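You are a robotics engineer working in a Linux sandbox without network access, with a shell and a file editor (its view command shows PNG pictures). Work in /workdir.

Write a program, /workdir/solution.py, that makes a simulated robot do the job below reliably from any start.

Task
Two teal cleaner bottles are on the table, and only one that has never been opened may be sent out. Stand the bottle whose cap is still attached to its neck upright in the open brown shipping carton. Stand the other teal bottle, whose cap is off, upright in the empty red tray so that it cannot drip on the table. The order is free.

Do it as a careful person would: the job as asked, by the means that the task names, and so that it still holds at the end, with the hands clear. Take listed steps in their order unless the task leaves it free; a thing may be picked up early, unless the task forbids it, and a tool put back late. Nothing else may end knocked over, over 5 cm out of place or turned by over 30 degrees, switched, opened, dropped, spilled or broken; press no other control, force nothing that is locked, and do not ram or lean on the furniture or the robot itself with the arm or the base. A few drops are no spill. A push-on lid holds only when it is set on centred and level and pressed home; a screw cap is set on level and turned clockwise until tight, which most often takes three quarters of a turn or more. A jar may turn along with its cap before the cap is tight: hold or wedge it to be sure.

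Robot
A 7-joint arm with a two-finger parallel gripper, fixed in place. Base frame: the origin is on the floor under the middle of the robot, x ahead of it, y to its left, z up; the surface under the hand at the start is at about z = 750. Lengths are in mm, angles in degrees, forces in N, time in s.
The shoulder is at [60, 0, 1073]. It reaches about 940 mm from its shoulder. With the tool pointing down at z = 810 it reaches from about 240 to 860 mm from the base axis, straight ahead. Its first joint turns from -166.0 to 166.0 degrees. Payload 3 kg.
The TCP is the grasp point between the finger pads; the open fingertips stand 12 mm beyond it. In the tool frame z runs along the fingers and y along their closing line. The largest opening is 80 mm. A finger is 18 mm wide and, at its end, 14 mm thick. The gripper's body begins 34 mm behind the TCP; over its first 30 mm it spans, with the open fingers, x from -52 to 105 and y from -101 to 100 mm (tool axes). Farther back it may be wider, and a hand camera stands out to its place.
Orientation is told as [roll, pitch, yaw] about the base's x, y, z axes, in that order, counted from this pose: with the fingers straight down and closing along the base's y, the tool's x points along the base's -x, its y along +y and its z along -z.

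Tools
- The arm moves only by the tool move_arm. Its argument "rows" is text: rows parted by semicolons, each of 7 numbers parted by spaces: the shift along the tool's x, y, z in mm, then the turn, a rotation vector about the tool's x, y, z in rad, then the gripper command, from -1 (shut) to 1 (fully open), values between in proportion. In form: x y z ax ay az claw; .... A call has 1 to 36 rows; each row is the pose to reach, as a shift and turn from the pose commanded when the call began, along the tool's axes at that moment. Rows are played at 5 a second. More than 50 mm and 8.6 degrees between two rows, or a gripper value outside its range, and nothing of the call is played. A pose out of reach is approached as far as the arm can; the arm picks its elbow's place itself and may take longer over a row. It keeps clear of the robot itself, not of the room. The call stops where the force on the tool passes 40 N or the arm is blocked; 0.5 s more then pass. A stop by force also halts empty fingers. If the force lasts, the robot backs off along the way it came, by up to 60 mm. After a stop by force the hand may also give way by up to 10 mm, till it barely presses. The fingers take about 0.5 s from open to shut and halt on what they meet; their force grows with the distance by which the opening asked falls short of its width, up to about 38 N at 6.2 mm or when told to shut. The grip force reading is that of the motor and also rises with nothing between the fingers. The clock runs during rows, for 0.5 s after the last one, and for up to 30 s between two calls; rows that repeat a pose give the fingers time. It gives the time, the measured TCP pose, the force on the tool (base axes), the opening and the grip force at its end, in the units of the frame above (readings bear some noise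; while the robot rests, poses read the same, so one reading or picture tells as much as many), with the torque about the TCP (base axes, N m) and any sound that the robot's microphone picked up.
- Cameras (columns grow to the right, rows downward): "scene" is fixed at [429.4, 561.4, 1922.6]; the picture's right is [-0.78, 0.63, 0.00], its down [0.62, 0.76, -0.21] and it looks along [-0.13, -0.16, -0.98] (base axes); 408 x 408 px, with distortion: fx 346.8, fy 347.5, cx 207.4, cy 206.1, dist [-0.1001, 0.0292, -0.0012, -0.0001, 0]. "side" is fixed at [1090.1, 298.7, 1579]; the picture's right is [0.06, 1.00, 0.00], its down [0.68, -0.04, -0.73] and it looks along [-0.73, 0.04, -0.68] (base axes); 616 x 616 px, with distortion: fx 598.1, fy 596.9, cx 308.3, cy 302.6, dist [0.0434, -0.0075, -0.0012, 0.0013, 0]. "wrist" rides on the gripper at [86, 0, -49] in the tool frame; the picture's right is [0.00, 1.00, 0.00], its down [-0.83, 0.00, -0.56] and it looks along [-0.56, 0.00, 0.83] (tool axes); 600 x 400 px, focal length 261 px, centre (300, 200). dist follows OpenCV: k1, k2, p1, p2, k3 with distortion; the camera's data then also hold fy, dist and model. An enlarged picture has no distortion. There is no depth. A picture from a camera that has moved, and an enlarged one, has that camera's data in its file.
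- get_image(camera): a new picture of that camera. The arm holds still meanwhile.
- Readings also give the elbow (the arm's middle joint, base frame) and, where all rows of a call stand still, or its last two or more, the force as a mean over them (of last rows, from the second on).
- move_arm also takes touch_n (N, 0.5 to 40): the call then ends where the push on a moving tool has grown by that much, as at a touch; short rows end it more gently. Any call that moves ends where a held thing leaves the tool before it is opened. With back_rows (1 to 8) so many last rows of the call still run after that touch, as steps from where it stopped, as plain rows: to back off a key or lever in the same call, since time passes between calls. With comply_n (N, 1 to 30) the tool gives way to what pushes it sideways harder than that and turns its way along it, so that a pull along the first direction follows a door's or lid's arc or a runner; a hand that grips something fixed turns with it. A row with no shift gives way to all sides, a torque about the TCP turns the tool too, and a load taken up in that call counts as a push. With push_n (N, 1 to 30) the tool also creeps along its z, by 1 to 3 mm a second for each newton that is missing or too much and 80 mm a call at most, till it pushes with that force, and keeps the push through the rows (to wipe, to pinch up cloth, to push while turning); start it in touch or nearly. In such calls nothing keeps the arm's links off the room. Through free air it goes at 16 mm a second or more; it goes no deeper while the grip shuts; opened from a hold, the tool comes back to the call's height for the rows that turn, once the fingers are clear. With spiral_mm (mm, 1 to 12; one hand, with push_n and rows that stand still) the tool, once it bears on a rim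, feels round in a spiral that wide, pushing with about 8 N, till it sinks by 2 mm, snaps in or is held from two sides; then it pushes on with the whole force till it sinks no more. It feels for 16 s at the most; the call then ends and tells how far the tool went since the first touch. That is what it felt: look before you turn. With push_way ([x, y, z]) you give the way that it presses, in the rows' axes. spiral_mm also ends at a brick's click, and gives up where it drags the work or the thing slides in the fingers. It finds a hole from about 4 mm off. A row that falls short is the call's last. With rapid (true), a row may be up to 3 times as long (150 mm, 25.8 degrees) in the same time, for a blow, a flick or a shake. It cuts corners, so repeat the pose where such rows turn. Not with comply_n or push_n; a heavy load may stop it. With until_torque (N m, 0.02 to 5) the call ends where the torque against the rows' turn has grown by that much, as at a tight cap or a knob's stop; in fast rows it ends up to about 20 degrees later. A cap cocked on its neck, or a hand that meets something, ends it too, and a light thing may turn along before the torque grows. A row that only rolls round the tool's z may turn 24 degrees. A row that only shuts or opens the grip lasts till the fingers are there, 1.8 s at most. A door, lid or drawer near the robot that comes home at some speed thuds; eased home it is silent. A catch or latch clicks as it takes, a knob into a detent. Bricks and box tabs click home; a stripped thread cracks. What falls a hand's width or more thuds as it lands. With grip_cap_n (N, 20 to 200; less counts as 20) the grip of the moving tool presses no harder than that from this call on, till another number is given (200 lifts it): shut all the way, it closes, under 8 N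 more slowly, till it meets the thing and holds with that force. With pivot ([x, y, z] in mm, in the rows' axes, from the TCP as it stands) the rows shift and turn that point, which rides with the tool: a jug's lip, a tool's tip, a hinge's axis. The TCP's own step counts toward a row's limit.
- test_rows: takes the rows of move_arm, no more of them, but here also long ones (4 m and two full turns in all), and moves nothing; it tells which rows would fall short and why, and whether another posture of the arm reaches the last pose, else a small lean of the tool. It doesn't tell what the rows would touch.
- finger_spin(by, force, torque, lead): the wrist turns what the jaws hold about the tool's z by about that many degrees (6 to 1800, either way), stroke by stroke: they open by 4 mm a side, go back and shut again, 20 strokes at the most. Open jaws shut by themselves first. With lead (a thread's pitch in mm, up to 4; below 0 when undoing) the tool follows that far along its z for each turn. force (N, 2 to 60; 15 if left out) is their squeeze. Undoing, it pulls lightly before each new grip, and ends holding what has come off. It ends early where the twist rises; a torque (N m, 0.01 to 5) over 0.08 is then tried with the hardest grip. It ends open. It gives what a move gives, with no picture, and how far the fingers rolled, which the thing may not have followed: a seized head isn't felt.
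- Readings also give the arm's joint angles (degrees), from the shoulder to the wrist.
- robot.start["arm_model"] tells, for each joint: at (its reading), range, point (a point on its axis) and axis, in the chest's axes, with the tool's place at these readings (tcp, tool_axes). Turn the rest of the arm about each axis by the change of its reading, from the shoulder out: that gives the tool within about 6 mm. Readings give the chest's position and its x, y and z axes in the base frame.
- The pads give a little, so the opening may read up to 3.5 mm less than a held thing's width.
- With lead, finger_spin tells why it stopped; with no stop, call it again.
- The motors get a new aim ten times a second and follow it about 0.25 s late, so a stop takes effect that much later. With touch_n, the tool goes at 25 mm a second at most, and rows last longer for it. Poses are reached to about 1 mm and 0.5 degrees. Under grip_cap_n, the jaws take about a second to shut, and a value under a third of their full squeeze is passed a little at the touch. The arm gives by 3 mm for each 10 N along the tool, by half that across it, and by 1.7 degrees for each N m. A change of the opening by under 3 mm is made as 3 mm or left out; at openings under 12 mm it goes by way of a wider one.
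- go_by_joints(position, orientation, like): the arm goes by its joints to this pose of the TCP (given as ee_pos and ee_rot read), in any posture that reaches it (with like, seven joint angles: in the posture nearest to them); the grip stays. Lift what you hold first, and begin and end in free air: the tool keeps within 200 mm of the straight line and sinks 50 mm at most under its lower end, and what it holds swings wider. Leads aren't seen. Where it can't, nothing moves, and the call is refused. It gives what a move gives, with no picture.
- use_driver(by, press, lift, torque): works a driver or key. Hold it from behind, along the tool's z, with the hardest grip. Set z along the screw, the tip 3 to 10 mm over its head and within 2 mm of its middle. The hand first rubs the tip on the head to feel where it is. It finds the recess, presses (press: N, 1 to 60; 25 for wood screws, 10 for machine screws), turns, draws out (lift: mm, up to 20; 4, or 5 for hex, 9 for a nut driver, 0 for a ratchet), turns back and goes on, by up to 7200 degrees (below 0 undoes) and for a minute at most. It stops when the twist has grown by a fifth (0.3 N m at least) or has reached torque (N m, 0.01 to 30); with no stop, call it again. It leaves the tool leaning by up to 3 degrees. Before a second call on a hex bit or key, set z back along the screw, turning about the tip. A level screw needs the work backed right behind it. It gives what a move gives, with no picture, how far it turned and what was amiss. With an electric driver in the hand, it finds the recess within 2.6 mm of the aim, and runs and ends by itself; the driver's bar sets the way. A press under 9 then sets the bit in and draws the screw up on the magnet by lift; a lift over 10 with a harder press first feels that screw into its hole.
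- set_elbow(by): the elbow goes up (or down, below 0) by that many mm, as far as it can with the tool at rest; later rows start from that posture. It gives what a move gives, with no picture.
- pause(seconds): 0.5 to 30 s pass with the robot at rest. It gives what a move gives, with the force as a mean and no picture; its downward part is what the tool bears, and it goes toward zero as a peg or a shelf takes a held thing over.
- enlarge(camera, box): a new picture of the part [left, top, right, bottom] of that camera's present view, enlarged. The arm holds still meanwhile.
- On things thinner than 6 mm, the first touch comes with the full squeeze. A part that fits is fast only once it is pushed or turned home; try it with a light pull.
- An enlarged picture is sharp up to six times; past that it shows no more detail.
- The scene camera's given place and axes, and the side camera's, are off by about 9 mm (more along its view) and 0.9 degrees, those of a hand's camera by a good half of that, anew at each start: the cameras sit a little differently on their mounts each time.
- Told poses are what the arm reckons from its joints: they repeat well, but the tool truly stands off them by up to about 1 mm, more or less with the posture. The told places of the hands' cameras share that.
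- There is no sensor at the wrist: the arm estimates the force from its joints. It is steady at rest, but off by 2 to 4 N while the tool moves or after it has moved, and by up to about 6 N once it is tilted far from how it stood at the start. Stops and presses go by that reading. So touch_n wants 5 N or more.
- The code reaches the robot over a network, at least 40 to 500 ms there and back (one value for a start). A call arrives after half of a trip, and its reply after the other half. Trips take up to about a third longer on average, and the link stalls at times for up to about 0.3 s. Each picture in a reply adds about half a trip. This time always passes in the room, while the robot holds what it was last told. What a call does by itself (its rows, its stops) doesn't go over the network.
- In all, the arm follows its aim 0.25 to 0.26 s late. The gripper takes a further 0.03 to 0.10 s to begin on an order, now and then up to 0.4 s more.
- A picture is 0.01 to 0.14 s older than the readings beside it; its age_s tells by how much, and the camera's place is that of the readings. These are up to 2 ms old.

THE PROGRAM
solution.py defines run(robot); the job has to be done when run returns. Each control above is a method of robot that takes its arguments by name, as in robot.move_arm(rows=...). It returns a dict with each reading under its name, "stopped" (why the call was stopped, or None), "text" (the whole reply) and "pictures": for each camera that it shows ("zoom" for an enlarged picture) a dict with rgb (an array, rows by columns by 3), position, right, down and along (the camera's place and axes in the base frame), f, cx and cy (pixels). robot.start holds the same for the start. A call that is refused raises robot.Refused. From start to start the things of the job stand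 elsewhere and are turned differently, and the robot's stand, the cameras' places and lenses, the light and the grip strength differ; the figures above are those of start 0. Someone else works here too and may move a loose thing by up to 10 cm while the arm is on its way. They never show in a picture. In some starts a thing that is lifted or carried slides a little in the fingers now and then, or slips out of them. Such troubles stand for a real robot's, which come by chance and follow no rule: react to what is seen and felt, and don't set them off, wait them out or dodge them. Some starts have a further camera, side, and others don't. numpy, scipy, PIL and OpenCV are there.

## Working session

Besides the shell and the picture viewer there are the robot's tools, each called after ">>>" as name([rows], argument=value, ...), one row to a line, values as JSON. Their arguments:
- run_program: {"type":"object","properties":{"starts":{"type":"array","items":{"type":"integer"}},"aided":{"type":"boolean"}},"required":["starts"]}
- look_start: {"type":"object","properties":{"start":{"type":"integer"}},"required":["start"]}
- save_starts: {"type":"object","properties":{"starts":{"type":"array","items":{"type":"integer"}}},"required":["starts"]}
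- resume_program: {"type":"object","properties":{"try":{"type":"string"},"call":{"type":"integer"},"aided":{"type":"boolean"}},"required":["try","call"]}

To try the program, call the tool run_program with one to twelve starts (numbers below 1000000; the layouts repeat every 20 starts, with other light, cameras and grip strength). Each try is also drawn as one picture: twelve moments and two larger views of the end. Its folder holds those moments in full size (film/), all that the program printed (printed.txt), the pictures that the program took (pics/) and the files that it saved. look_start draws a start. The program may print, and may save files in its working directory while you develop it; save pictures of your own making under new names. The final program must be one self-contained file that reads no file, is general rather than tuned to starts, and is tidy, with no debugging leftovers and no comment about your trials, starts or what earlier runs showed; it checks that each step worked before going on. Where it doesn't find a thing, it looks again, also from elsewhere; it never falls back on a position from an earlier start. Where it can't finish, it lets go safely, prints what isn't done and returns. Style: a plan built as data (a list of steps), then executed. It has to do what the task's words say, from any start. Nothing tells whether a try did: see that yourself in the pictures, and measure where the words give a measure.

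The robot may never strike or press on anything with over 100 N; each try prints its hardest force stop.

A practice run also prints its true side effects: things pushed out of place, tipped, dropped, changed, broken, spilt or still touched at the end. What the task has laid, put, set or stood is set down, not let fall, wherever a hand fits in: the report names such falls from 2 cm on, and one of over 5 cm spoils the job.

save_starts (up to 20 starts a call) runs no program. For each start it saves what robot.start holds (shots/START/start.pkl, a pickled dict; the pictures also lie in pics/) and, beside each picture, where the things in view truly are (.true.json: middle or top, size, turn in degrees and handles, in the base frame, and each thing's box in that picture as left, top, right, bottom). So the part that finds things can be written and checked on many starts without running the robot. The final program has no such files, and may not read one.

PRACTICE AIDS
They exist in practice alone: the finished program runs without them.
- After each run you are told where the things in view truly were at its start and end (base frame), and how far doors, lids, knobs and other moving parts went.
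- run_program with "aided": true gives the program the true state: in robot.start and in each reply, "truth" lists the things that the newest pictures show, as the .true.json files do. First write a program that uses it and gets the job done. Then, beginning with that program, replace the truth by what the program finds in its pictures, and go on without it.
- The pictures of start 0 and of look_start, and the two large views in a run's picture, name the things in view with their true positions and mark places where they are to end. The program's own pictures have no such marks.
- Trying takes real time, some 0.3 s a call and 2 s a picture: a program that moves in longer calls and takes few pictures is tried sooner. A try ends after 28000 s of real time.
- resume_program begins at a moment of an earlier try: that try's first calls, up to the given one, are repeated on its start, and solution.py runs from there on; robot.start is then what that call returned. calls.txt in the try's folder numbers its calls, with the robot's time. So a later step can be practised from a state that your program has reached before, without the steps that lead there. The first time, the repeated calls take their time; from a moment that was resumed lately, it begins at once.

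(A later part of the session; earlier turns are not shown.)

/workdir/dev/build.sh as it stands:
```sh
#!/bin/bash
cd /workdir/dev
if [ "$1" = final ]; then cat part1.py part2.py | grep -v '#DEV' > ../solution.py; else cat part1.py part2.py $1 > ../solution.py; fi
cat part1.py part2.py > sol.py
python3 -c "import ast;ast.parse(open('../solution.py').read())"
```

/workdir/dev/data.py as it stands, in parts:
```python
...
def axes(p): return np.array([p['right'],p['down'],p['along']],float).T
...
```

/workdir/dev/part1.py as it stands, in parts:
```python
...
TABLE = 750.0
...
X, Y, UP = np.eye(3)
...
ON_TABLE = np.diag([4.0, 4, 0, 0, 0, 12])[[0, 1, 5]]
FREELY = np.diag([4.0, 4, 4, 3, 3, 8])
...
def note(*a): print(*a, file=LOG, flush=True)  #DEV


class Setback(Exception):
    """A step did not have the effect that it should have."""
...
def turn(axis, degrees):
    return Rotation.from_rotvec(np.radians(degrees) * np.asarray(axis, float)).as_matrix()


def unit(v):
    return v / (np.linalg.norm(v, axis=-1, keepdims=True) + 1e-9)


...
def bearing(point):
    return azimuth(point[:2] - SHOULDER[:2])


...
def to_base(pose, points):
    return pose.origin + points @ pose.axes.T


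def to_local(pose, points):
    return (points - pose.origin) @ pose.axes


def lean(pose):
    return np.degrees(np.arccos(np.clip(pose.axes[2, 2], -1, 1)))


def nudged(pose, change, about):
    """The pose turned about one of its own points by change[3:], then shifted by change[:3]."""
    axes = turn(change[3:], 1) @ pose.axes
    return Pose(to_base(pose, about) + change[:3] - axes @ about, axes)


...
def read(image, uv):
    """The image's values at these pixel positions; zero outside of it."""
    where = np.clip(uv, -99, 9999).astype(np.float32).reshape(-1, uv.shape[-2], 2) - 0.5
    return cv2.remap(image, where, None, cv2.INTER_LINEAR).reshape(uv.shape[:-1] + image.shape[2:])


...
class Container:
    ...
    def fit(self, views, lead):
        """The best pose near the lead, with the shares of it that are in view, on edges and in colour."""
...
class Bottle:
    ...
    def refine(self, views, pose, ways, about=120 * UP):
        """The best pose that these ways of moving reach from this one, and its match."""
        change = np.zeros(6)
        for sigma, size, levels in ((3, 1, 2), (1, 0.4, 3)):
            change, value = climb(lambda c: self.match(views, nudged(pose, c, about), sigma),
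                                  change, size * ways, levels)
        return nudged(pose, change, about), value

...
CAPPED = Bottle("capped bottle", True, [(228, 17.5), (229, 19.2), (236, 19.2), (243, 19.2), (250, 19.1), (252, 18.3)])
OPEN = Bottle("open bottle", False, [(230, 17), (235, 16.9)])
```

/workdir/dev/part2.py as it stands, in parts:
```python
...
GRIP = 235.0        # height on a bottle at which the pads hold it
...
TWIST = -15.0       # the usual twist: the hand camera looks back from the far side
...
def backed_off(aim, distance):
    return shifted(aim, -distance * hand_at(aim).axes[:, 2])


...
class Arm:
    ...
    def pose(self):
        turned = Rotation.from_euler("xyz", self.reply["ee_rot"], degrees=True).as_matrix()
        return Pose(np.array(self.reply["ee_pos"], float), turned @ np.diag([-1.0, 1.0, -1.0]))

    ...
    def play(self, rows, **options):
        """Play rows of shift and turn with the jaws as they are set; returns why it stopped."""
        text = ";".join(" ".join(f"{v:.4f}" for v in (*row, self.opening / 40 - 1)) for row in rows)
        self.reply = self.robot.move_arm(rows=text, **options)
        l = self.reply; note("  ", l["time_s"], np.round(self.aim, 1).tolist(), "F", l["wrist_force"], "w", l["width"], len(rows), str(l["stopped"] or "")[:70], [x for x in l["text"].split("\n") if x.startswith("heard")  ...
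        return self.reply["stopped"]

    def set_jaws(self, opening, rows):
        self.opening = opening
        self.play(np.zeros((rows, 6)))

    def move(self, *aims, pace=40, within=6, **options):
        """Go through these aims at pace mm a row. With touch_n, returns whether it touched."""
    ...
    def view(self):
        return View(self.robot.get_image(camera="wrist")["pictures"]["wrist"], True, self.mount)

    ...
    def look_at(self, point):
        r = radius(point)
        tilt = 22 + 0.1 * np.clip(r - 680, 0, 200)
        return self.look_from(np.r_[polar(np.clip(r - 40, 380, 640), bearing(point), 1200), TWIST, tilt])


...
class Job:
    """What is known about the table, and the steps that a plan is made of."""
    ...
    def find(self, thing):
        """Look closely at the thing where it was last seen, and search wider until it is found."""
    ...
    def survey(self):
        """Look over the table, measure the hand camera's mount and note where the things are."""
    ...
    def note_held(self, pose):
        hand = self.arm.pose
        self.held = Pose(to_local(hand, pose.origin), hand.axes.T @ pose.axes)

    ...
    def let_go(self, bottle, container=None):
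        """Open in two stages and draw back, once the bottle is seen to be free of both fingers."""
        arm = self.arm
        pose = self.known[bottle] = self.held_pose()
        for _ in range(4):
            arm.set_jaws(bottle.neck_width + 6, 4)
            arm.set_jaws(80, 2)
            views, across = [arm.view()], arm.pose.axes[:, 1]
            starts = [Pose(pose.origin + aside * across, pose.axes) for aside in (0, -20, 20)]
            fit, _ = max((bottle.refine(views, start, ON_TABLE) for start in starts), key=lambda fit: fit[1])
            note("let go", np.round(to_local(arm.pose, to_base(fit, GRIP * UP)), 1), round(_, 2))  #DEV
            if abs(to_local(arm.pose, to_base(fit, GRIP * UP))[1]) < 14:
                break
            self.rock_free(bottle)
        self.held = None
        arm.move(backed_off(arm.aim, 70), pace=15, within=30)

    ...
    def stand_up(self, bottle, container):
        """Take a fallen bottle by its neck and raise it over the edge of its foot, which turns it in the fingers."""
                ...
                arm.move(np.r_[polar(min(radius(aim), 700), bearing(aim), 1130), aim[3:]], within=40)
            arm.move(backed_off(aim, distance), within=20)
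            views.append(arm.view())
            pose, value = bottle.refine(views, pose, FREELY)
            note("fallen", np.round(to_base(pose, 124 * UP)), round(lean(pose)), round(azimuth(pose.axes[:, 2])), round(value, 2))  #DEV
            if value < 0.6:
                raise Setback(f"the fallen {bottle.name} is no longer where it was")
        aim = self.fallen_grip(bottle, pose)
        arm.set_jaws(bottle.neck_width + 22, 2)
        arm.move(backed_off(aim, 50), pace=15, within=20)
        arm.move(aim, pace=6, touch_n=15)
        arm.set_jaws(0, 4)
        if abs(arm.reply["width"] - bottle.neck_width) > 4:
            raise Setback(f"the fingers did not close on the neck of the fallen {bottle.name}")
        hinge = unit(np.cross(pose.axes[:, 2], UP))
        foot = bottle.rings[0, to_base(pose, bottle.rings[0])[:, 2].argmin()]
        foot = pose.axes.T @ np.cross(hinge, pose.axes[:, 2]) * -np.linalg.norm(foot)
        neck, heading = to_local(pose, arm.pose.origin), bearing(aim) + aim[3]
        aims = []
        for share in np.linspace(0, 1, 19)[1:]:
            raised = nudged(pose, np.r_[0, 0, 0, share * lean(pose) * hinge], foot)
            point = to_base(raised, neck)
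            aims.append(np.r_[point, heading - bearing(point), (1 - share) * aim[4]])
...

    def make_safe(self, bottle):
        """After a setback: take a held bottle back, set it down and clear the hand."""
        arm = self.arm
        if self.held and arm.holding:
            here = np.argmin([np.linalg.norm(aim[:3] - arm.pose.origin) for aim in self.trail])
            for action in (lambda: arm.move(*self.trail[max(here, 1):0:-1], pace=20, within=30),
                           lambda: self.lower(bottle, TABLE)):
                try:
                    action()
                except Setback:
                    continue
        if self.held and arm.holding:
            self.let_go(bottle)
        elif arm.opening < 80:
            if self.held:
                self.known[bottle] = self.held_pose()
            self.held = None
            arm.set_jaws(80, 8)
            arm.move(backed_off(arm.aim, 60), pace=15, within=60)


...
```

```bash
cd /workdir/dev; cat exp10.py; grep -h RES ../runs/029_*/log.txt | awk '{print}' | cut -c1-110 | head -12; grep -h RES ../runs/029_*/log.txt | wc -l;  grep -h RES ../runs/024_*/log.txt | wc -l; grep -h RES ../runs/020_*/log.txt | grep "lost 1" | cut -c1-170 | head -50
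```

```text
def truth_of(robot, near, cam="wrist"):
    tr = robot.get_image(camera=cam).get("truth") or []
    bs = [t for t in tr if t["name"] == "cleaner bottle" and np.hypot(t["centre"][0] - near[0], t["centre"][1] - near[1]) < 45]
    return bs[0] if bs else None

def run(robot):
    job = Job(robot); arm = job.arm
    job.survey()
    p = job.known[OPEN].origin[:2]
    arm.look_at(job.known[OPEN].origin)
    t = truth_of(robot, p)
    for k in range(44):
        h = round(30 + k * 1.1 + (p[0] % 1), 1)
        p = np.array(t["centre"][:2], float)
        aim = np.r_[p, 985, TWIST, 0]
        arm.move(backed_off(aim, 30), aim, pace=30)
        arm.set_jaws(0, 3)
        z0 = arm.pose.origin[2]
        stop = arm.play([[*to_local(arm.pose, arm.pose.origin + h / 4 * min(i, 4) * UP), 0, 0, 0] for i in range(1, 6)])
        h = round(arm.pose.origin[2] - z0, 1); arm.set_jaws(80, 5)
        t = truth_of(robot, p)
        if not t or t["tilt"] > 10 or t["centre"][2] < 860:
            note(f"RES h {h} slip {bool(stop)} TOPPLED"); break
        d = np.array(t["centre"][:2]) - p
        f_, s_ = turn(UP, bearing(aim) + TWIST)[:2, :2].T @ d
        note(f"RES h {h} slip {bool(stop)} fwd {f_:.1f} side {s_:.1f} tiltend {t['tilt']} relyaw {(t['yaw'] - bearing(aim) - TWIST) % 180:.0f}")
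RES h 29.1 slip False fwd -0.0 side 1.4 tiltend 0 relyaw 104
RES h 31.2 slip False fwd 1.4 side 0.0 tiltend 0 relyaw 104
RES h 32.5 slip False TOPPLED
RES h 29.9 slip False fwd -0.1 side 1.4 tiltend 0 relyaw 37
RES h 30.8 slip False fwd 1.4 side 0.1 tiltend 0 relyaw 37
RES h 32.5 slip False TOPPLED
RES h 30.5 slip False fwd 0.0 side 0.0 tiltend 0 relyaw 20
RES h 31.0 slip False fwd 0.0 side 0.0 tiltend 0 relyaw 20
RES h 32.5 slip False fwd 0.0 side 0.0 tiltend 0 relyaw 20
RES h 33.4 slip False fwd 0.0 side 0.0 tiltend 0 relyaw 20
RES h 33.8 slip False fwd 0.0 side 0.0 tiltend 0 relyaw 20
RES h 36.1 slip False fwd 0.0 side 0.0 tiltend 0 relyaw 20
63
40
RES lim 0 tilt 0 w 33.6 f 38.2 -> 0.0 29.3 stop True lost 1 h 74 slide -1 fwd 2.1 side -0.8 tiltend 0 relyaw 74
RES lim 0 tilt 0 w 33.2 f 37.7 -> 0.0 27.3 stop True lost 1 h 74 slide -1 fwd -0.7 side 0.7 tiltend 0 relyaw 76
RES lim 0 tilt 15 w 34.0 f 37.7 -> 0.0 29.7 stop True lost 1 h 62 slide -1 fwd -1.6 side -2.8 tiltend 0 relyaw 75
RES lim 0 tilt 15 w 33.8 f 37.9 -> 0.0 29.6 stop True lost 1 h 71 slide -1 fwd -3.0 side -2.7 tiltend 0 relyaw 75
RES lim 1 tilt 15 w 34.2 f 11.4 -> 32.2 0.0 stop True lost 1 h 74 slide -1 fwd -16.4 side -2.7 tiltend 0 relyaw 76
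RES lim 0 tilt 0 w 33.2 f 37.8 -> 0.0 29.6 stop True lost 1 h 67 slide -1 fwd 0.1 side 1.4 tiltend 0 relyaw 75
RES lim 1 tilt 0 w 34.3 f 8.0 -> 32.1 0.1 stop True lost 1 h 74 slide -1 fwd 1.4 side -0.1 tiltend 0 relyaw 28
RES lim 1 tilt 0 w 34.5 f 11.0 -> 32.3 0.0 stop True lost 1 h 68 slide -1 fwd -0.5 side 3.6 tiltend 0 relyaw 24
RES lim 0 tilt 15 w 34.3 f 27.1 -> 0.0 19.6 stop True lost 1 h 65 slide -1 fwd 0.1 side 1.4 tiltend 0 relyaw 23
RES lim 1 tilt 0 w 33.2 f 5.5 -> 31.2 0.2 stop True lost 1 h 71 slide -1 fwd 1.4 side -0.1 tiltend 0 relyaw 15
RES lim 0 tilt 0 w 33.7 f 26.9 -> 0.0 20.2 stop True lost 1 h 71 slide -1 fwd 0.0 side 0.0 tiltend 0 relyaw 16
RES lim 0 tilt 15 w 33.9 f 27.2 -> 0.0 21.1 stop True lost 1 h 74 slide -1 fwd -4.1 side 1.7 tiltend 0 relyaw 14
RES lim 0 tilt 0 w 33.2 f 27.3 -> 0.0 20.5 stop True lost 1 h 74 slide -1 fwd 1.4 side -0.1 tiltend 0 relyaw 16
RES lim 1 tilt 0 w 33.7 f 8.0 -> 30.6 0.1 stop True lost 1 h 71 slide -1 fwd 1.4 side -0.1 tiltend 0 relyaw 15
RES lim 1 tilt 0 w 34.0 f 6.8 -> 31.8 0.0 stop True lost 1 h 74 slide -1 fwd 175.6 side -85.7 tiltend 87 relyaw 86
RES lim 0 tilt 0 w 33.9 f 41.7 -> 0.0 33.2 stop True lost 1 h 72 slide -1 fwd -0.7 side -0.7 tiltend 0 relyaw 85
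RES lim 0 tilt 0 w 33.2 f 41.9 -> 0.0 31.7 stop True lost 1 h 74 slide -1 fwd -2.8 side -0.1 tiltend 0 relyaw 76
RES lim 0 tilt 15 w 33.9 f 42.2 -> 0.0 24.6 stop True lost 1 h 67 slide -1 fwd 0.1 side -4.2 tiltend 0 relyaw 75
RES lim 1 tilt 15 w 34.3 f 10.8 -> 31.8 0.0 stop True lost 1 h 74 slide -1 fwd -12.7 side -1.8 tiltend 0 relyaw 76
RES lim 1 tilt 15 w 34.0 f 4.5 -> 31.1 0.1 stop True lost 1 h 74 slide -1 fwd -2.1 side 0.6 tiltend 0 relyaw 105
RES lim 0 tilt 0 w 33.7 f 22.1 -> 0.0 17.1 stop True lost 1 h 75 slide -1 fwd 1.4 side 0.0 tiltend 0 relyaw 105
RES lim 1 tilt 15 w 34.4 f 6.3 -> 31.3 0.1 stop True lost 1 h 74 slide -1 fwd -17.0 side 1.0 tiltend 0 relyaw 105
RES lim 1 tilt 0 w 33.7 f 3.5 -> 32.8 1.2 stop True lost 1 h 32 slide -1 fwd -1.4 side -0.0 tiltend 0 relyaw 105
RES lim 1 tilt 15 w 34.4 f 6.8 -> 31.3 0.0 stop True lost 1 h 75 slide -1 fwd -14.9 side 1.9 tiltend 0 relyaw 105
RES lim 0 tilt 0 w 33.8 f 22.1 -> 0.0 17.4 stop True lost 1 h 74 slide -1 fwd 0.7 side 0.7 tiltend 0 relyaw 105
RES lim 1 tilt 0 w 33.5 f 3.8 -> 31.9 0.0 stop True lost 1 h 73 slide -1 fwd 2.8 side 2.9 tiltend 0 relyaw 105
RES lim 1 tilt 15 w 34.0 f 6.2 -> 31.1 0.1 stop True lost 1 h 72 slide -1 fwd -14.1 side 2.8 tiltend 0 relyaw 104
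RES lim 0 tilt 0 w 33.3 f 21.8 -> 0.0 17.6 stop True lost 1 h 71 slide -1 fwd 0.0 side 0.0 tiltend 0 relyaw 105
RES lim 1 tilt 0 w 33.7 f 3.3 -> 32.0 0.0 stop True lost 1 h 75 slide -1 fwd -0.7 side 0.7 tiltend 0 relyaw 105
RES lim 0 tilt 15 w 34.4 f 40.4 -> 0.0 30.9 stop True lost 1 h 73 slide -1 fwd -0.9 side -0.5 tiltend 0 relyaw 146
RES lim 1 tilt 15 w 34.4 f 12.0 -> 31.4 0.1 stop True lost 1 h 67 slide -1 fwd -1.4 side 0.4 tiltend 0 relyaw 141
RES lim 1 tilt 15 w 34.0 f 7.4 -> 31.8 0.1 stop True lost 1 h 74 slide -1 fwd -13.0 side 0.7 tiltend 1 relyaw 134
RES lim 0 tilt 0 w 33.3 f 39.9 -> 0.0 31.3 stop True lost 1 h 74 slide -1 fwd 1.8 side 1.0 tiltend 0 relyaw 135
RES lim 1 tilt 15 w 34.0 f 13.1 -> 32.1 0.0 stop True lost 1 h 73 slide -1 fwd -1.5 side -1.3 tiltend 1 relyaw 72
RES lim 0 tilt 0 w 33.2 f 33.7 -> 0.0 22.8 stop True lost 1 h 71 slide -1 fwd -0.1 side -1.4 tiltend 0 relyaw 75
RES lim 1 tilt 0 w 33.2 f 5.6 -> 31.6 0.1 stop True lost 1 h 70 slide -1 fwd 0.1 side 1.4 tiltend 0 relyaw 75
RES lim 0 tilt 15 w 33.5 f 34.3 -> 0.0 24.9 stop True lost 1 h 74 slide -1 fwd -3.6 side -0.4 tiltend 0 relyaw 75
RES lim 1 tilt 15 w 34.3 f 11.4 -> 31.1 0.0 stop True lost 1 h 74 slide -1 fwd -21.4 side -1.0 tiltend 0 relyaw 76
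RES lim 0 tilt 0 w 32.9 f 33.8 -> 0.0 25.8 stop True lost 1 h 67 slide -1 fwd -3.0 side -1.1 tiltend 0 relyaw 75
RES lim 1 tilt 0 w 33.5 f 10.3 -> 31.9 0.1 stop True lost 1 h 74 slide -1 fwd -91.3 side -87.4 tiltend 0 relyaw 96
RES lim 1 tilt 0 w 34.2 f 9.3 -> 31.3 0.0 stop True lost 1 h 74 slide -1 fwd -0.6 side -0.8 tiltend 0 relyaw 41
RES lim 0 tilt 0 w 33.2 f 42.9 -> 0.0 29.4 stop True lost 1 h 75 slide -1 fwd -17.1 side -117.6 tiltend 0 relyaw 18
RES lim 1 tilt 15 w 39.1 f 42.8 -> 31.9 0.2 stop True lost 1 h 74 slide -1 fwd 68.3 side -114.4 tiltend 69 relyaw 31
RES lim 1 tilt 15 w 33.9 f 7.6 -> 31.6 0.1 stop True lost 1 h 68 slide -1 fwd -6.4 side -0.2 tiltend 0 relyaw 106
RES lim 0 tilt 0 w 33.5 f 33.9 -> 33.5 34.1 stop True lost 1 h 25 slide -0 fwd 0.0 side 0.0 tiltend 0 relyaw 105
RES lim 1 tilt 0 w 33.6 f 7.0 -> 31.6 0.0 stop True lost 1 h 73 slide -1 fwd 3.0 side 2.6 tiltend 0 relyaw 105
RES lim 1 tilt 15 w 34.4 f 9.3 -> 31.6 0.0 stop True lost 1 h 74 slide -1 fwd -6.3 side 1.2 tiltend 0 relyaw 105
RES lim 0 tilt 0 w 33.2 f 33.7 -> 0.0 26.6 stop True lost 1 h 67 slide -1 fwd -1.5 side -1.3 tiltend 0 relyaw 105
RES lim 1 tilt 0 w 33.6 f 4.9 -> 32.8 2.4 stop True lost 1 h 34 slide -1 fwd -0.6 side 0.8 tiltend 0 relyaw 105
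RES lim 0 tilt 15 w 33.7 f 33.9 -> 33.7 33.9 stop True lost 1 h 10 slide 0 fwd -94.6 side -235.3 tiltend 0 relyaw 117
```

```bash
cd /workdir/dev; cat > exp14.py <<'E'


def truth_of(robot, near, cam="wrist"):
    tr = robot.get_image(camera=cam).get("truth") or []
    bs = [t for t in tr if t["name"] == "cleaner bottle" and np.hypot(t["centre"][0] - near[0], t["centre"][1] - near[1]) < 60]
    return bs[0] if bs else None

LEAN = 3.0
def run(robot):
    job = Job(robot); arm = job.arm
    job.survey()
    home = p = job.known[OPEN].origin[:2]
    arm.look_at(job.known[OPEN].origin)
    t = truth_of(robot, p)
    rng = np.random.default_rng(int(p[0] * 7))
    for k in range(40):
        h = rng.uniform(50, 76)
        p = np.array(t["centre"][:2], float)
        aim = np.r_[p, 985, TWIST, 0]
        arm.move(backed_off(aim, 30), aim, pace=30)
        arm.set_jaws(0, 3)
        z0 = arm.pose.origin[2]
        ax = turn(UP, t["yaw"])[:, 1] * (1 if (turn(UP, t["yaw"])[:2, 0] @ (p - home)) > 0 else -1)
        rv = np.radians(LEAN) * ax @ arm.pose.axes
        stop = arm.play([[*to_local(arm.pose, arm.pose.origin + h / 4 * min(i, 4) * UP), *(rv * min(i, 3) / 3)] for i in range(1, 6)])
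        h = round(arm.pose.origin[2] - z0, 1); arm.set_jaws(80, 10)
        t2 = truth_of(robot, p)
        if not t2 or t2["tilt"] > 10 or t2["centre"][2] < 860:
            note(f"RES h {h} slip {bool(stop)} TOPPLED"); break
        d = np.array(t2["centre"][:2]) - p
        f_, s_ = turn(UP, t["yaw"])[:2, :2].T @ d
        note(f"RES h {h} slip {bool(stop)} wide {f_:.1f} narrow {s_:.1f} tiltend {t2['tilt']} dyaw {(t2['yaw'] - t['yaw']):.0f}")
        t = t2
E
./build.sh exp14.py
```

```text
(no output)
```

>>> run_program(starts=[1,2,5,6,9,11], aided=true)

```text
start 1: the program ran to its end; ended at 34 s after 16 calls; force stops 0; side effects: floor cleaner tipped; floor cleaner/cap was pushed out of place; pencil green was pushed out of place; floor cleaner was dropped, not set down; picture: runs/033_start1/film.png
truly, at the start (base frame, mm): cleaner bottle middle [558.0, 426.0, 874.0], turned 37.0 degrees; shipping carton top [656.0, 228.0, 752.0], turned -73.0 degrees; cleaner bottle middle [434.0, 605.0, 874.0], turned -33.0 degrees; outgoing post tray top [113.0, 769.0, 752.0], turned -4.0 degrees; shipping carton front flap middle [554.0, 197.0, 891.0], turned to 115.0 degrees (shut 0.0, open 130.0); lid middle [558.0, 426.0, 989.0], turned 37.0 degrees; shipping carton middle [656.0, 228.0, 800.0], turned -73.0 degrees; shipping carton back flap middle [758.0, 259.0, 891.0], turned to 115.0 degrees (shut 0.0, open 130.0)
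truly, at the end (base frame, mm): cleaner bottle middle [558.0, 426.0, 874.0], turned 37.0 degrees; shipping carton top [656.0, 228.0, 752.0], turned -73.0 degrees; cleaner bottle middle [337.0, 755.0, 781.0], turned 35.0 degrees; outgoing post tray top [106.0, 771.0, 752.0], turned -3.0 degrees; lid middle [558.0, 426.0, 989.0], turned 37.0 degrees; paper roll middle [509.0, 658.0, 778.0], turned -135.0 degrees; staple strip middle [481.0, 762.0, 755.0], turned -42.0 degrees; heavy stapler lever middle [673.0, 864.0, 954.0], turned to -0.0 degrees (shut 0.0, open 32.0); pencil middle [440.0, 830.0, 753.0], turned -44.0 degrees; report middle [665.0, 552.0, 760.0], turned -133.0 degrees; report middle [665.0, 552.0, 753.0], turned -135.0 degrees; lid middle [431.0, 866.0, 762.0], turned 14.0 degrees; pencil middle [373.0, 895.0, 753.0], turned -48.0 degrees; pencil middle [391.0, 902.0, 753.0], turned -48.0 degrees; label cassette middle [318.0, 912.0, 774.0], turned -45.0 degrees; pencil middle [477.0, 925.0, 753.0], turned -64.0 degrees
truly, parts that move: shipping carton front flap turns from 0 (shut) to 130 (open) degrees: 115 at the start, 115 to 115 on the way, 115 at the end; shipping carton back flap turns from 0 (shut) to 130 (open) degrees: 115 at the start, 115 to 115 on the way, 115 at the end; heavy stapler lever turns from 0 (shut) to 32 (open) degrees: -0 at the start, -0 to -0 on the way, -0 at the end

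start 2: the program ran to its end; ended at 36 s after 16 calls; force stops 0; side effects: floor cleaner on the floor; floor cleaner was dropped, not set down; picture: runs/033_start2/film.png
truly, at the start (base frame, mm): cleaner bottle middle [491.0, 494.0, 874.0], turned 132.0 degrees; shipping carton top [627.0, 336.0, 752.0], turned 46.0 degrees; cleaner bottle middle [373.0, 607.0, 874.0], turned 20.0 degrees; outgoing post tray top [132.0, 812.0, 752.0], turned 175.0 degrees; lid middle [491.0, 494.0, 989.0], turned 132.0 degrees
truly, at the end (base frame, mm): cleaner bottle middle [491.0, 494.0, 874.0], turned 132.0 degrees; shipping carton top [627.0, 336.0, 752.0], turned 46.0 degrees; cleaner bottle middle [-45.0, 487.0, 125.0], turned 17.0 degrees; outgoing post tray top [132.0, 812.0, 752.0], turned 175.0 degrees; lid middle [491.0, 494.0, 989.0], turned 132.0 degrees; shipping carton back flap middle [550.0, 410.0, 891.0], turned to 115.0 degrees (shut 0.0, open 130.0); paper roll middle [509.0, 728.0, 778.0], turned -135.0 degrees; lid middle [353.0, 778.0, 762.0], turned -135.0 degrees; staple strip middle [452.0, 792.0, 755.0], turned -45.0 degrees; report middle [665.0, 622.0, 760.0], turned -133.0 degrees; report middle [665.0, 622.0, 753.0], turned -135.0 degrees; pencil middle [435.0, 895.0, 753.0], turned -45.0 degrees; pencil middle [418.0, 911.0, 753.0], turned -45.0 degrees; outgoing post tray middle [132.0, 812.0, 775.0], turned 85.0 degrees; pencil middle [401.0, 928.0, 753.0], turned -45.0 degrees; pencil middle [384.0, 945.0, 753.0], turned -45.0 degrees
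truly, parts that move: shipping carton back flap turns from 0 (shut) to 130 (open) degrees: 115 at the start, 115 to 115 on the way, 115 at the end; shipping carton front flap turns from 0 (shut) to 130 (open) degrees: 115 at the start, 115 to 115 on the way, 115 at the end

start 5: the program ran to its end; ended at 32 s after 16 calls; force stops 0; side effects: floor cleaner tipped; floor cleaner on the floor; floor cleaner was dropped, not set down; picture: runs/033_start5/film.png
truly, at the start (base frame, mm): cleaner bottle middle [541.0, 20.0, 874.0], turned -78.0 degrees; shipping carton top [567.0, -218.0, 752.0], turned 58.0 degrees; cleaner bottle middle [508.0, 332.0, 874.0], turned -134.0 degrees; outgoing post tray top [521.0, 597.0, 752.0], turned -87.0 degrees
truly, at the end (base frame, mm): cleaner bottle middle [541.0, 20.0, 874.0], turned -78.0 degrees; shipping carton top [567.0, -218.0, 752.0], turned 58.0 degrees; cleaner bottle middle [702.0, 185.0, 31.0], turned 135.0 degrees; outgoing post tray top [521.0, 597.0, 752.0], turned -87.0 degrees; lid middle [541.0, 20.0, 989.0], turned -78.0 degrees; lid middle [700.0, 300.0, 762.0], turned 180.0 degrees; outgoing post tray middle [521.0, 597.0, 775.0], turned -177.0 degrees; staple strip middle [780.0, 240.0, 755.0], turned -90.0 degrees; paper roll middle [775.0, 155.0, 778.0], turned 180.0 degrees; label cassette middle [820.0, 470.0, 774.0], turned -90.0 degrees; pencil middle [840.0, 325.0, 753.0], turned -90.0 degrees; pencil middle [840.0, 349.0, 753.0], turned -90.0 degrees
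truly, parts that move: shipping carton back flap turns from 0 (shut) to 130 (open) degrees: 115 at the start, 115 to 115 on the way, 115 at the end

start 6: the program ran to its end; ended at 32 s after 16 calls; force stops 0; side effects: floor cleaner tipped; floor cleaner on the floor; floor cleaner was dropped, not set down; picture: runs/033_start6/film.png
truly, at the start (base frame, mm): cleaner bottle middle [370.0, 539.0, 874.0], turned -69.0 degrees; shipping carton top [610.0, 196.0, 752.0], turned 3.0 degrees; cleaner bottle middle [216.0, 629.0, 874.0], turned 29.0 degrees; outgoing post tray top [51.0, 764.0, 752.0], turned 60.0 degrees; lid middle [370.0, 539.0, 989.0], turned -69.0 degrees; lid middle [318.0, 672.0, 762.0], turned -135.0 degrees; paper roll middle [474.0, 622.0, 778.0], turned -135.0 degrees; shipping carton back flap middle [605.0, 303.0, 891.0], turned to 115.0 degrees (shut 0.0, open 130.0); staple strip middle [417.0, 686.0, 755.0], turned -45.0 degrees
truly, at the end (base frame, mm): cleaner bottle middle [370.0, 539.0, 874.0], turned -69.0 degrees; shipping carton top [610.0, 196.0, 752.0], turned 3.0 degrees; cleaner bottle middle [-397.0, 479.0, 31.0], turned 116.0 degrees; outgoing post tray top [51.0, 764.0, 752.0], turned 60.0 degrees; lid middle [370.0, 539.0, 989.0], turned -69.0 degrees; lid middle [318.0, 672.0, 762.0], turned -135.0 degrees; outgoing post tray middle [51.0, 764.0, 775.0], turned -30.0 degrees; staple strip middle [417.0, 686.0, 755.0], turned -45.0 degrees; paper roll middle [474.0, 622.0, 778.0], turned -135.0 degrees; label cassette middle [283.0, 877.0, 774.0], turned -45.0 degrees; pencil middle [382.0, 805.0, 753.0], turned -45.0 degrees; pencil middle [399.0, 788.0, 753.0], turned -45.0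 degrees; pencil middle [365.0, 822.0, 753.0], turned -45.0 degrees; pencil middle [349.0, 839.0, 753.0], turned -45.0 degrees
truly, parts that move: shipping carton back flap turns from 0 (shut) to 130 (open) degrees: 115 at the start, 115 to 115 on the way, 115 at the end; postal scale tare key slides from 0 (shut) to 3 (open) mm: -0 at the start, -0 to -0 on the way, -0 at the end

start 9: the program ran to its end; ended at 32 s after 16 calls; force stops 0; side effects: floor cleaner tipped; floor cleaner on the floor; picture: runs/033_start9/film.png
truly, at the start (base frame, mm): cleaner bottle middle [450.0, 437.0, 874.0], turned -167.0 degrees; shipping carton top [559.0, 245.0, 752.0], turned -62.0 degrees; cleaner bottle middle [279.0, 501.0, 874.0], turned 124.0 degrees; outgoing post tray top [27.0, 762.0, 752.0], turned -65.0 degrees; lid middle [450.0, 437.0, 989.0], turned -167.0 degrees; shipping carton front flap middle [464.0, 195.0, 891.0], turned to 115.0 degrees (shut 0.0, open 130.0); lid middle [283.0, 707.0, 762.0], turned -135.0 degrees; paper roll middle [438.0, 658.0, 778.0], turned -135.0 degrees; shipping carton middle [559.0, 245.0, 800.0], turned -62.0 degrees; shipping carton back flap middle [653.0, 294.0, 891.0], turned to 115.0 degrees (shut 0.0, open 130.0)
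truly, at the end (base frame, mm): cleaner bottle middle [450.0, 437.0, 874.0], turned -167.0 degrees; shipping carton top [559.0, 245.0, 752.0], turned -62.0 degrees; cleaner bottle middle [-135.0, 261.0, 34.0], turned -63.0 degrees; outgoing post tray top [27.0, 762.0, 752.0], turned -65.0 degrees; lid middle [450.0, 437.0, 989.0], turned -167.0 degrees; lid middle [283.0, 707.0, 762.0], turned -135.0 degrees; paper roll middle [438.0, 658.0, 778.0], turned -135.0 degrees; staple strip middle [382.0, 721.0, 755.0], turned -45.0 degrees; shipping carton front flap middle [464.0, 195.0, 891.0], turned to 115.0 degrees (shut 0.0, open 130.0); report middle [594.0, 552.0, 760.0], turned -133.0 degrees; report middle [594.0, 552.0, 753.0], turned -135.0 degrees; pencil middle [364.0, 824.0, 753.0], turned -45.0 degrees; pencil middle [347.0, 841.0, 753.0], turned -45.0 degrees
truly, parts that move: shipping carton front flap turns from 0 (shut) to 130 (open) degrees: 115 at the start, 115 to 115 on the way, 115 at the end; shipping carton back flap turns from 0 (shut) to 130 (open) degrees: 115 at the start, 115 to 115 on the way, 115 at the end

start 11: the program ran to its end; ended at 38 s after 16 calls; force stops 0; side effects: floor cleaner tipped; floor cleaner on the floor; floor cleaner was dropped, not set down; picture: runs/033_start11/film.png
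truly, at the start (base frame, mm): cleaner bottle middle [274.0, 548.0, 874.0], turned -151.0 degrees; shipping carton top [640.0, 161.0, 752.0], turned -27.0 degrees; cleaner bottle middle [354.0, 479.0, 874.0], turned 64.0 degrees; outgoing post tray top [124.0, 670.0, 752.0], turned 46.0 degrees; lid middle [274.0, 548.0, 989.0], turned -151.0 degrees; shipping carton back flap middle [689.0, 255.0, 891.0], turned to 115.0 degrees (shut 0.0, open 130.0); shipping carton front flap middle [591.0, 66.0, 891.0], turned to 115.0 degrees (shut 0.0, open 130.0); shipping carton middle [640.0, 161.0, 800.0], turned -27.0 degrees; paper roll middle [474.0, 622.0, 778.0], turned -135.0 degrees; report middle [629.0, 516.0, 760.0], turned -133.0 degrees; report middle [629.0, 516.0, 753.0], turned -135.0 degrees
truly, at the end (base frame, mm): cleaner bottle middle [274.0, 548.0, 874.0], turned -151.0 degrees; shipping carton top [640.0, 161.0, 752.0], turned -27.0 degrees; cleaner bottle middle [514.0, 150.0, 31.0], turned -5.0 degrees; outgoing post tray top [124.0, 670.0, 752.0], turned 46.0 degrees; lid middle [274.0, 548.0, 989.0], turned -151.0 degrees; paper roll middle [474.0, 622.0, 778.0], turned -135.0 degrees; lid middle [318.0, 672.0, 762.0], turned -135.0 degrees; staple strip middle [417.0, 686.0, 755.0], turned -45.0 degrees; report middle [629.0, 516.0, 760.0], turned -133.0 degrees; report middle [629.0, 516.0, 753.0], turned -135.0 degrees; outgoing post tray middle [124.0, 670.0, 775.0], turned -44.0 degrees; pencil middle [399.0, 788.0, 753.0], turned -45.0 degrees; shipping carton back flap middle [689.0, 255.0, 891.0], turned to 115.0 degrees (shut 0.0, open 130.0); pencil middle [382.0, 805.0, 753.0], turned -45.0 degrees
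truly, parts that move: shipping carton back flap turns from 0 (shut) to 130 (open) degrees: 115 at the start, 115 to 115 on the way, 115 at the end; shipping carton front flap turns from 0 (shut) to 130 (open) degrees: 115 at the start, 115 to 115 on the way, 115 at the end
```

```bash
cd /workdir/runs; for d in 033_*; do echo $d $(grep -c RES $d/log.txt) $(grep TOPP $d/log.txt); done; grep -h RES 033_start1/log.txt | head -20
```

```text
033_start1 1 RES h 61.7 slip False TOPPLED
033_start11 1 RES h 69.3 slip False TOPPLED
033_start2 1 RES h 62.4 slip False TOPPLED
033_start5 1 RES h 69.5 slip False TOPPLED
033_start6 1 RES h 63.5 slip False TOPPLED
033_start9 1 RES h 53.4 slip False TOPPLED
RES h 61.7 slip False TOPPLED
```

```bash
cd /workdir/runs; tail -7 033_start9/log.txt | cut -c1-200; tail -7 033_start5/log.txt | cut -c1-200; ls 033_start9/film; for s in 1 5 6 9 11; do echo 029_$s; tail -9 029_start$s/log.txt | cut -c1-140 | tail -5; done
```

```text
open bottle [280.8 498.  750. ] -46 0.0 match 1.83 shade 0.18
   22.6 [264.8, 463.0, 1199.6, -15.2, 22.3] F [-0.6, -2.6, 1.8] w 80.2 9  
   25.4 [278.9, 500.5, 984.6, -15.0, -0.2] F [1.7, 0.4, 2.6] w 80.2 9  
   27.0 [279.0, 500.4, 984.9, -15.0, -0.1] F [1.7, 0.1, 2.8] w 33.8 3  
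   28.6 [278.9, 500.4, 1038.3, -14.9, -0.9] F [0.2, -0.4, -0.8] w 33.1 5  
   31.6 [278.9, 500.6, 1038.3, -14.9, -0.9] F [0.7, 0.1, 1.5] w 80.2 10  ['heard: thud']
RES h 53.4 slip False TOPPLED
open bottle [508.  330.4 750. ] 47 0.0 match 2.09 shade 0.19
   22.2 [475.5, 307.4, 1200.4, -15.1, 21.7] F [1.1, 0.7, -1.9] w 79.9 10  
   25.3 [507.9, 331.0, 984.9, -14.7, -0.0] F [0.9, 1.0, 0.1] w 79.9 9  
   27.0 [508.0, 330.9, 985.2, -14.7, 0.0] F [0.9, 0.2, -0.3] w 33.8 3  
   28.8 [507.7, 330.7, 1054.7, -14.6, -2.8] F [0.9, 0.8, -3.4] w 33.8 5  
   32.1 [507.7, 330.9, 1055.0, -14.6, -2.7] F [1.7, 0.5, -1.5] w 79.9 10  ['heard: thud']
RES h 69.5 slip False TOPPLED
00_0s.png
01_0s.png
02_7s.png
03_7s.png
04_14s.png
05_14s.png
06_23s.png
07_23s.png
08_29s.png
09_29s.png
10_32s.png
11_32s.png
029_1
   42.6 [433.5, 606.4, 984.5, -15.1, 0.0] F [2.1, 0.4, -1.1] w 79.6 3  
   44.3 [433.5, 606.4, 984.7, -15.1, 0.0] F [2.2, 0.3, -1.3] w 33.4 3  
   46.0 [434.1, 606.9, 1017.2, -15.0, 0.0] F [-0.6, 1.5, 0.0] w 33.4 5  
   47.9 [434.1, 607.0, 1017.1, -15.1, 0.0] F [-0.1, 2.5, 2.1] w 80.0 5  
RES h 32.5 slip False TOPPLED
029_5
   124.8 [506.8, 338.8, 984.9, -14.9, -0.2] F [0.1, 1.0, 0.1] w 79.9 3  
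   126.5 [506.9, 338.9, 985.1, -14.9, -0.1] F [0.5, 1.1, 0.2] w 33.6 3  
   128.2 [506.7, 338.8, 1030.4, -14.9, -0.1] F [1.2, 0.4, -5.1] w 33.6 5  
   130.2 [506.8, 338.9, 1030.2, -14.9, -0.1] F [1.2, 0.3, -2.6] w 79.9 5  
RES h 45.3 slip False TOPPLED
029_6
   106.0 [215.8, 630.7, 984.5, -14.9, -0.2] F [-0.6, 0.5, -1.3] w 79.6 3  
   107.6 [215.7, 630.7, 984.5, -14.9, -0.1] F [-0.4, 0.3, -1.2] w 34.4 3  
   109.3 [216.3, 629.7, 1028.5, -14.9, -0.2] F [0.5, -1.2, -2.5] w 34.4 5  
   111.1 [216.3, 629.9, 1028.5, -14.9, -0.1] F [0.4, -1.4, -0.3] w 79.6 5  
RES h 44.0 slip False TOPPLED
029_9
   84.9 [274.9, 498.9, 984.7, -14.7, -0.1] F [2.0, -1.1, 2.0] w 79.4 3  
   86.5 [274.2, 499.4, 985.0, -14.8, 0.4] F [1.9, -1.5, 1.6] w 33.4 3  
   88.2 [274.0, 498.7, 1024.2, -14.8, 0.4] F [1.9, -1.9, -0.2] w 33.4 5  
   90.3 [274.1, 498.9, 1024.2, -14.7, 0.4] F [1.6, -2.3, 2.1] w 80.2 5  
RES h 39.2 slip False TOPPLED
029_11
   128.8 [356.0, 481.3, 985.2, -15.3, 0.3] F [-0.2, 0.2, 0.4] w 79.8 3  
   130.8 [355.9, 481.2, 985.3, -15.3, 0.3] F [-0.3, -0.1, 0.5] w 33.3 3  
   132.7 [356.1, 481.1, 1028.2, -15.3, 0.3] F [-0.6, -0.6, -2.3] w 33.3 5  
   135.2 [356.1, 481.2, 1028.3, -15.3, 0.3] F [-0.8, -0.6, 0.5] w 80.1 5  
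RES h 42.9 slip False TOPPLED
```

```bash
cd /workdir/dev; python3 - <<'E'
s=open('part2.py').read()
s=s.replace('''        arm.set_jaws(bottle.neck_width + 22, 2)
        arm.move(backed_off(aim, 50), pace=15, within=20)
        arm.move(aim, pace=6, touch_n=15)
''','''        # The jaws open only just over the neck, so that they part it from what stands beside it.
        for opening, distance in ((15, bottle.neck_width / 2 + 11), (bottle.neck_width + 16, 0)):
            arm.set_jaws(opening, 3)
            arm.move(backed_off(aim, distance), pace=5, touch_n=15)
''')
open('part2.py','w').write(s)
E
sed -i 's/^    try:\n        job.find(b)//' exp13.py; cat > exp13.py <<'E'


def run(robot):
    job = Job(robot)
    job.arm.set_jaws(80, 2)
    job.survey()
    b = OPEN if CAPPED in job.known else CAPPED
    try:
        job.find(b)
    except Fallen:
        pass
    try:
        job.stand_up(b, None)
        job.find(b)
    except Setback as e:
        print(e)
E
./build.sh exp13.py
```

```text
(no output)
```

>>> resume_program(try="runs/029_start9", call=61, aided=true)

```text
start 9: the program ran to its end; ended at 188 s after 65 calls; force stops 0; side effects: floor cleaner tipped; floor cleaner on the floor; floor cleaner was dropped, not set down; picture: runs/034_start9/film.png
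truly, at the start (base frame, mm): cleaner bottle middle [450.0, 437.0, 874.0], turned -167.0 degrees; shipping carton top [559.0, 245.0, 752.0], turned -62.0 degrees; cleaner bottle middle [279.0, 501.0, 874.0], turned 124.0 degrees; outgoing post tray top [27.0, 762.0, 752.0], turned -65.0 degrees; lid middle [450.0, 437.0, 989.0], turned -167.0 degrees; shipping carton front flap middle [464.0, 195.0, 891.0], turned to 115.0 degrees (shut 0.0, open 130.0); lid middle [283.0, 707.0, 762.0], turned -135.0 degrees; paper roll middle [438.0, 658.0, 778.0], turned -135.0 degrees; shipping carton middle [559.0, 245.0, 800.0], turned -62.0 degrees; shipping carton back flap middle [653.0, 294.0, 891.0], turned to 115.0 degrees (shut 0.0, open 130.0)
truly, at the end (base frame, mm): cleaner bottle middle [450.0, 437.0, 874.0], turned -167.0 degrees; shipping carton top [559.0, 245.0, 752.0], turned -62.0 degrees; cleaner bottle middle [-327.0, 348.0, 31.0], turned 160.0 degrees; outgoing post tray top [27.0, 762.0, 752.0], turned -65.0 degrees; red electric guitar middle [-432.0, 658.0, 1641.0], turned 45.0 degrees
truly, parts that move: shipping carton front flap turns from 0 (shut) to 130 (open) degrees: 115 at the start, 115 to 115 on the way, 115 at the end; shipping carton back flap turns from 0 (shut) to 130 (open) degrees: 115 at the start, 115 to 115 on the way, 115 at the end; heavy stapler lever turns from 0 (shut) to 32 (open) degrees: -0 at the start, -0 to -0 on the way, -0 at the end; hole punch lever turns from 0 (shut) to 34 (open) degrees: -0 at the start, -0 to -0 on the way, -0 at the end; hole punch chad tray slides from 0 (shut) to 120 (open) mm: 0 at the start, 0 to 0 on the way, 0 at the end
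the arm fell short of its aim
```

```bash
cd /workdir/runs; d=$(ls -d 0* | tail -1); grep -A40 "^fallen grip" $d/log.txt | tail -n +8 | cut -c1-170
```

```text
fallen grip [485. 640. 786. -22.   0.] 5.0 685
   125.3 [485.3, 639.9, 856.8, -21.5, -0.1] F [3.0, -0.1, 2.1] w 15.6 3  
   127.9 [485.6, 640.3, 813.2, -21.5, -0.1] F [1.8, -0.5, 1.9] w 15.6 10  
   129.3 [485.5, 640.3, 813.2, -21.5, -0.1] F [0.8, -1.1, 1.7] w 50.5 3  
   131.3 [485.6, 640.7, 788.8, -21.5, -0.0] F [1.0, -3.4, 6.5] w 50.2 7  
   132.9 [485.0, 640.6, 786.5, -21.6, -0.1] F [0.6, -0.4, 3.6] w 34.2 4  
   134.9 [470.4, 629.8, 843.3, -22.0, 0.0] F [2.1, -1.4, -0.4] w 33.8 7  
[([450.0, 437.0, 874.0], 0), ([384.0, 570.0, 811.0], 75)] 74
   137.1 [443.1, 612.2, 895.9, -23.1, 0.2] F [2.3, 0.6, -1.0] w 33.8 7  
[([450.0, 437.0, 874.0], 0), ([365.0, 558.0, 838.0], 59)] 59
   139.3 [407.7, 587.0, 936.7, -24.6, -0.3] F [2.3, -1.9, -0.8] w 33.8 7  
[([450.0, 437.0, 874.0], 0), ([333.0, 536.0, 872.0], 55)] 44
   141.5 [362.7, 555.6, 964.8, -26.6, 0.1] F [1.8, -2.6, -0.4] w 33.8 7  
[([450.0, 437.0, 874.0], 0), ([289.0, 505.0, 898.0], 53)] 30
   143.4 [315.6, 522.7, 979.4, -29.1, -0.0] F [3.7, -0.1, -2.4] w 33.8 6  
[([450.0, 437.0, 874.0], 0), ([242.0, 473.0, 911.0], 53)] 15
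   145.6 [265.2, 488.6, 977.9, -32.4, -0.1] F [1.9, -0.9, -0.7] w 33.8 7  
[([450.0, 437.0, 874.0], 0), ([192.0, 438.0, 910.0], 53)] 0
   147.4 [265.1, 488.4, 977.5, -32.5, 0.1] F [0.7, -0.7, 1.5] w 39.9 4  ['heard: thud, thud, thud']
   148.6 [265.1, 488.4, 977.5, -32.5, 0.1] F [0.8, -0.6, 1.5] w 79.8 2  
let go [ 4.8 16.5 -7.5] 0.22
   150.3 [265.1, 488.4, 977.5, -32.4, 0.1] F [0.8, -0.6, 1.7] w 43.7 3  
   155.3 [264.9, 488.6, 910.7, -32.4, 0.2] F [2.2, -1.0, 2.0] w 43.7 22  
   156.3 [265.0, 488.2, 916.2, -32.4, 0.2] F [1.4, -1.1, 3.0] w 43.7 2  
   157.3 [265.0, 488.1, 916.2, -32.4, 0.3] F [1.8, -0.4, 1.3] w 43.7 2  
   158.7 [265.1, 488.2, 916.2, -32.4, -0.2] F [1.6, 0.1, 2.8] w 39.9 4  
   159.9 [265.1, 488.2, 916.2, -32.4, -0.2] F [1.7, 0.0, 2.9] w 79.8 2  
let go [  4.   13.5 -68.8] 0.06
   162.0 [265.7, 488.3, 987.2, -32.4, -0.2] F [2.9, -0.6, 1.0] w 79.8 6  
   163.6 [264.8, 487.6, 1130.0, -32.4, -0.1] F [1.5, 0.5, 2.4] w 79.8 5  
   165.4 [252.9, 453.3, 1199.6, -15.3, 22.2] F [1.0, -1.2, 1.8] w 79.8 6  
open bottle [258.2 483.7 750. ] -46 0.0 match 0.30 shade 0.99
open bottle [466.8 434.  750. ] 11 0.0 match 0.87 shade 1.05
open bottle [466.8 430.8 750. ] 107 0.0 match 0.70 shade 1.04
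open bottle [440.8 461.2 750. ] 54 0.0 match 0.46 shade 0.53
open bottle [490.8 408.8 750. ] 180 0.0 match 0.43 shade 0.85
open bottle [409.2 440.8 750. ] 85 0.0 match 0.38 shade 1.04
   167.8 [43.5, 519.8, 1250.4, -15.2, 34.1] F [0.1, -2.4, 2.6] w 79.8 7  
   170.1 [264.1, 478.6, 1249.9, -14.9, 33.9] F [-0.3, -2.4, 1.7] w 79.8 7  
   172.3 [447.8, 348.5, 1250.5, -14.7, 34.0] F [-1.6, -1.0, 0.8] w 79.8 7  
open bottle [449.6 439.6 750. ] 15 0.0 match 0.80 shade 1.03
```

```bash
cd /workdir/dev; python3 - <<'E'
s=open('part2.py').read()
a=s.index("        hinge = unit(np.cross(pose.axes[:, 2], UP))"); b=s.index("    def make_safe(")
s=s[:a]+'''        arm.set_jaws(arm.reply["width"] - 1.5, 3)
        note("loose", arm.reply["gripper_force"])  #DEV
        for _ in range(3):
            pose = self.raise_over_foot(bottle, pose)
            if lean(pose) < 4:
                self.note_held(pose)
                return self.let_go(bottle)
        raise Setback(f"the {bottle.name} does not come upright")

    def raise_over_foot(self, bottle, pose):
        """Lead the lightly held neck on an arc about the foot's lower edge; returns the pose that is seen then."""
        arm, aim = self.arm, self.arm.aim
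        hinge = unit(np.cross(pose.axes[:, 2], UP))
        edge = -30 * np.cross(hinge, pose.axes[:, 2]) @ pose.axes
        neck, heading = to_local(pose, arm.pose.origin), bearing(aim) + aim[3]
        sink = TABLE - 1 - to_base(pose, edge)[2]
        shares = np.linspace(0, 1, 16)[1:]
        poses = [nudged(pose, np.r_[0, 0, min(3 * share, 1) * sink, share * lean(pose) * hinge], edge) for share in shares]
        points = [to_base(raised, neck) for raised in poses]
        aims = [np.r_[point, heading - bearing(point), (1 - share) * aim[4]] for point, share in zip(points, shares)]
        if lean(pose) > 40 and self.robot.start.get("truth"):  #DEV
            for k in range(0, 12, 3):  #DEV
                arm.move(*aims[k:k + 3], pace=12, within=15)  #DEV
                tr = [t for t in self.robot.get_image(camera="wrist").get("truth") or [] if t["name"] == "cleaner bottle"]  #DEV
                note([(t["centre"], t["tilt"]) for t in tr], round(lean(poses[k + 2])))  #DEV
            aims = aims[12:]  #DEV
        arm.move(*aims, pace=12, within=15)
        views = [arm.view()]
        starts = [nudged(poses[-1], np.r_[0, 0, 0, -lag * hinge], neck) for lag in (0, 10, 20, 35, 50)]
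        pose, value = max((bottle.refine(views, start, FREELY / 2, about=neck) for start in starts), key=lambda fit: fit[1])
        note("raised", np.round(to_base(pose, 124 * UP)), round(lean(pose), 1), round(value, 2), [(t["centre"], t["tilt"]) for t in arm.robot.get_image(camera="wrist").get("truth") or [] if t["name"] == "cleaner bottle"])  #DEV
        if value < 0.5:
            raise Setback(f"the {bottle.name} is not seen in the fingers")
        return pose

'''+s[b:]
s=s.replace('''            fit, _ = max((bottle.refine(views, start, ON_TABLE) for start in starts), key=lambda fit: fit[1])
            note("let go", np.round(to_local(arm.pose, to_base(fit, GRIP * UP)), 1), round(_, 2))  #DEV
            if abs(to_local(arm.pose, to_base(fit, GRIP * UP))[1]) < 14:''','''            fit, value = max((bottle.refine(views, start, ON_TABLE) for start in starts), key=lambda fit: fit[1])
            note("let go", np.round(to_local(arm.pose, to_base(fit, GRIP * UP)), 1), round(value, 2))  #DEV
            if value < 0.35 or abs(to_local(arm.pose, to_base(fit, GRIP * UP))[1]) < 14:''')
open('part2.py','w').write(s)
E
./build.sh exp13.py
```

```text
(no output)
```

>>> resume_program(try="runs/029_start9", call=61, aided=true)

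```text
start 9: the program ran to its end; ended at 156 s after 48 calls; force stops 0; side effects: floor cleaner was dropped, not set down; picture: runs/035_start9/film.png
truly, at the start (base frame, mm): cleaner bottle middle [450.0, 437.0, 874.0], turned -167.0 degrees; shipping carton top [559.0, 245.0, 752.0], turned -62.0 degrees; cleaner bottle middle [279.0, 501.0, 874.0], turned 124.0 degrees; outgoing post tray top [27.0, 762.0, 752.0], turned -65.0 degrees; lid middle [450.0, 437.0, 989.0], turned -167.0 degrees; shipping carton front flap middle [464.0, 195.0, 891.0], turned to 115.0 degrees (shut 0.0, open 130.0); lid middle [283.0, 707.0, 762.0], turned -135.0 degrees; paper roll middle [438.0, 658.0, 778.0], turned -135.0 degrees; shipping carton middle [559.0, 245.0, 800.0], turned -62.0 degrees; shipping carton back flap middle [653.0, 294.0, 891.0], turned to 115.0 degrees (shut 0.0, open 130.0)
truly, at the end (base frame, mm): cleaner bottle middle [450.0, 437.0, 874.0], turned -167.0 degrees; shipping carton top [559.0, 245.0, 752.0], turned -62.0 degrees; cleaner bottle middle [269.0, 492.0, 874.0], turned 127.0 degrees; outgoing post tray top [27.0, 762.0, 752.0], turned -65.0 degrees; lid middle [450.0, 437.0, 989.0], turned -167.0 degrees
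truly, parts that move: shipping carton front flap turns from 0 (shut) to 130 (open) degrees: 115 at the start, 115 to 115 on the way, 115 at the end; shipping carton back flap turns from 0 (shut) to 130 (open) degrees: 115 at the start, 115 to 115 on the way, 115 at the end; heavy stapler lever turns from 0 (shut) to 32 (open) degrees: -0 at the start, -0 to -0 on the way, -0 at the end; hole punch lever turns from 0 (shut) to 34 (open) degrees: -0 at the start, -0 to -0 on the way, -0 at the end; hole punch chad tray slides from 0 (shut) to 120 (open) mm: 0 at the start, 0 to 0 on the way, 0 at the end
```

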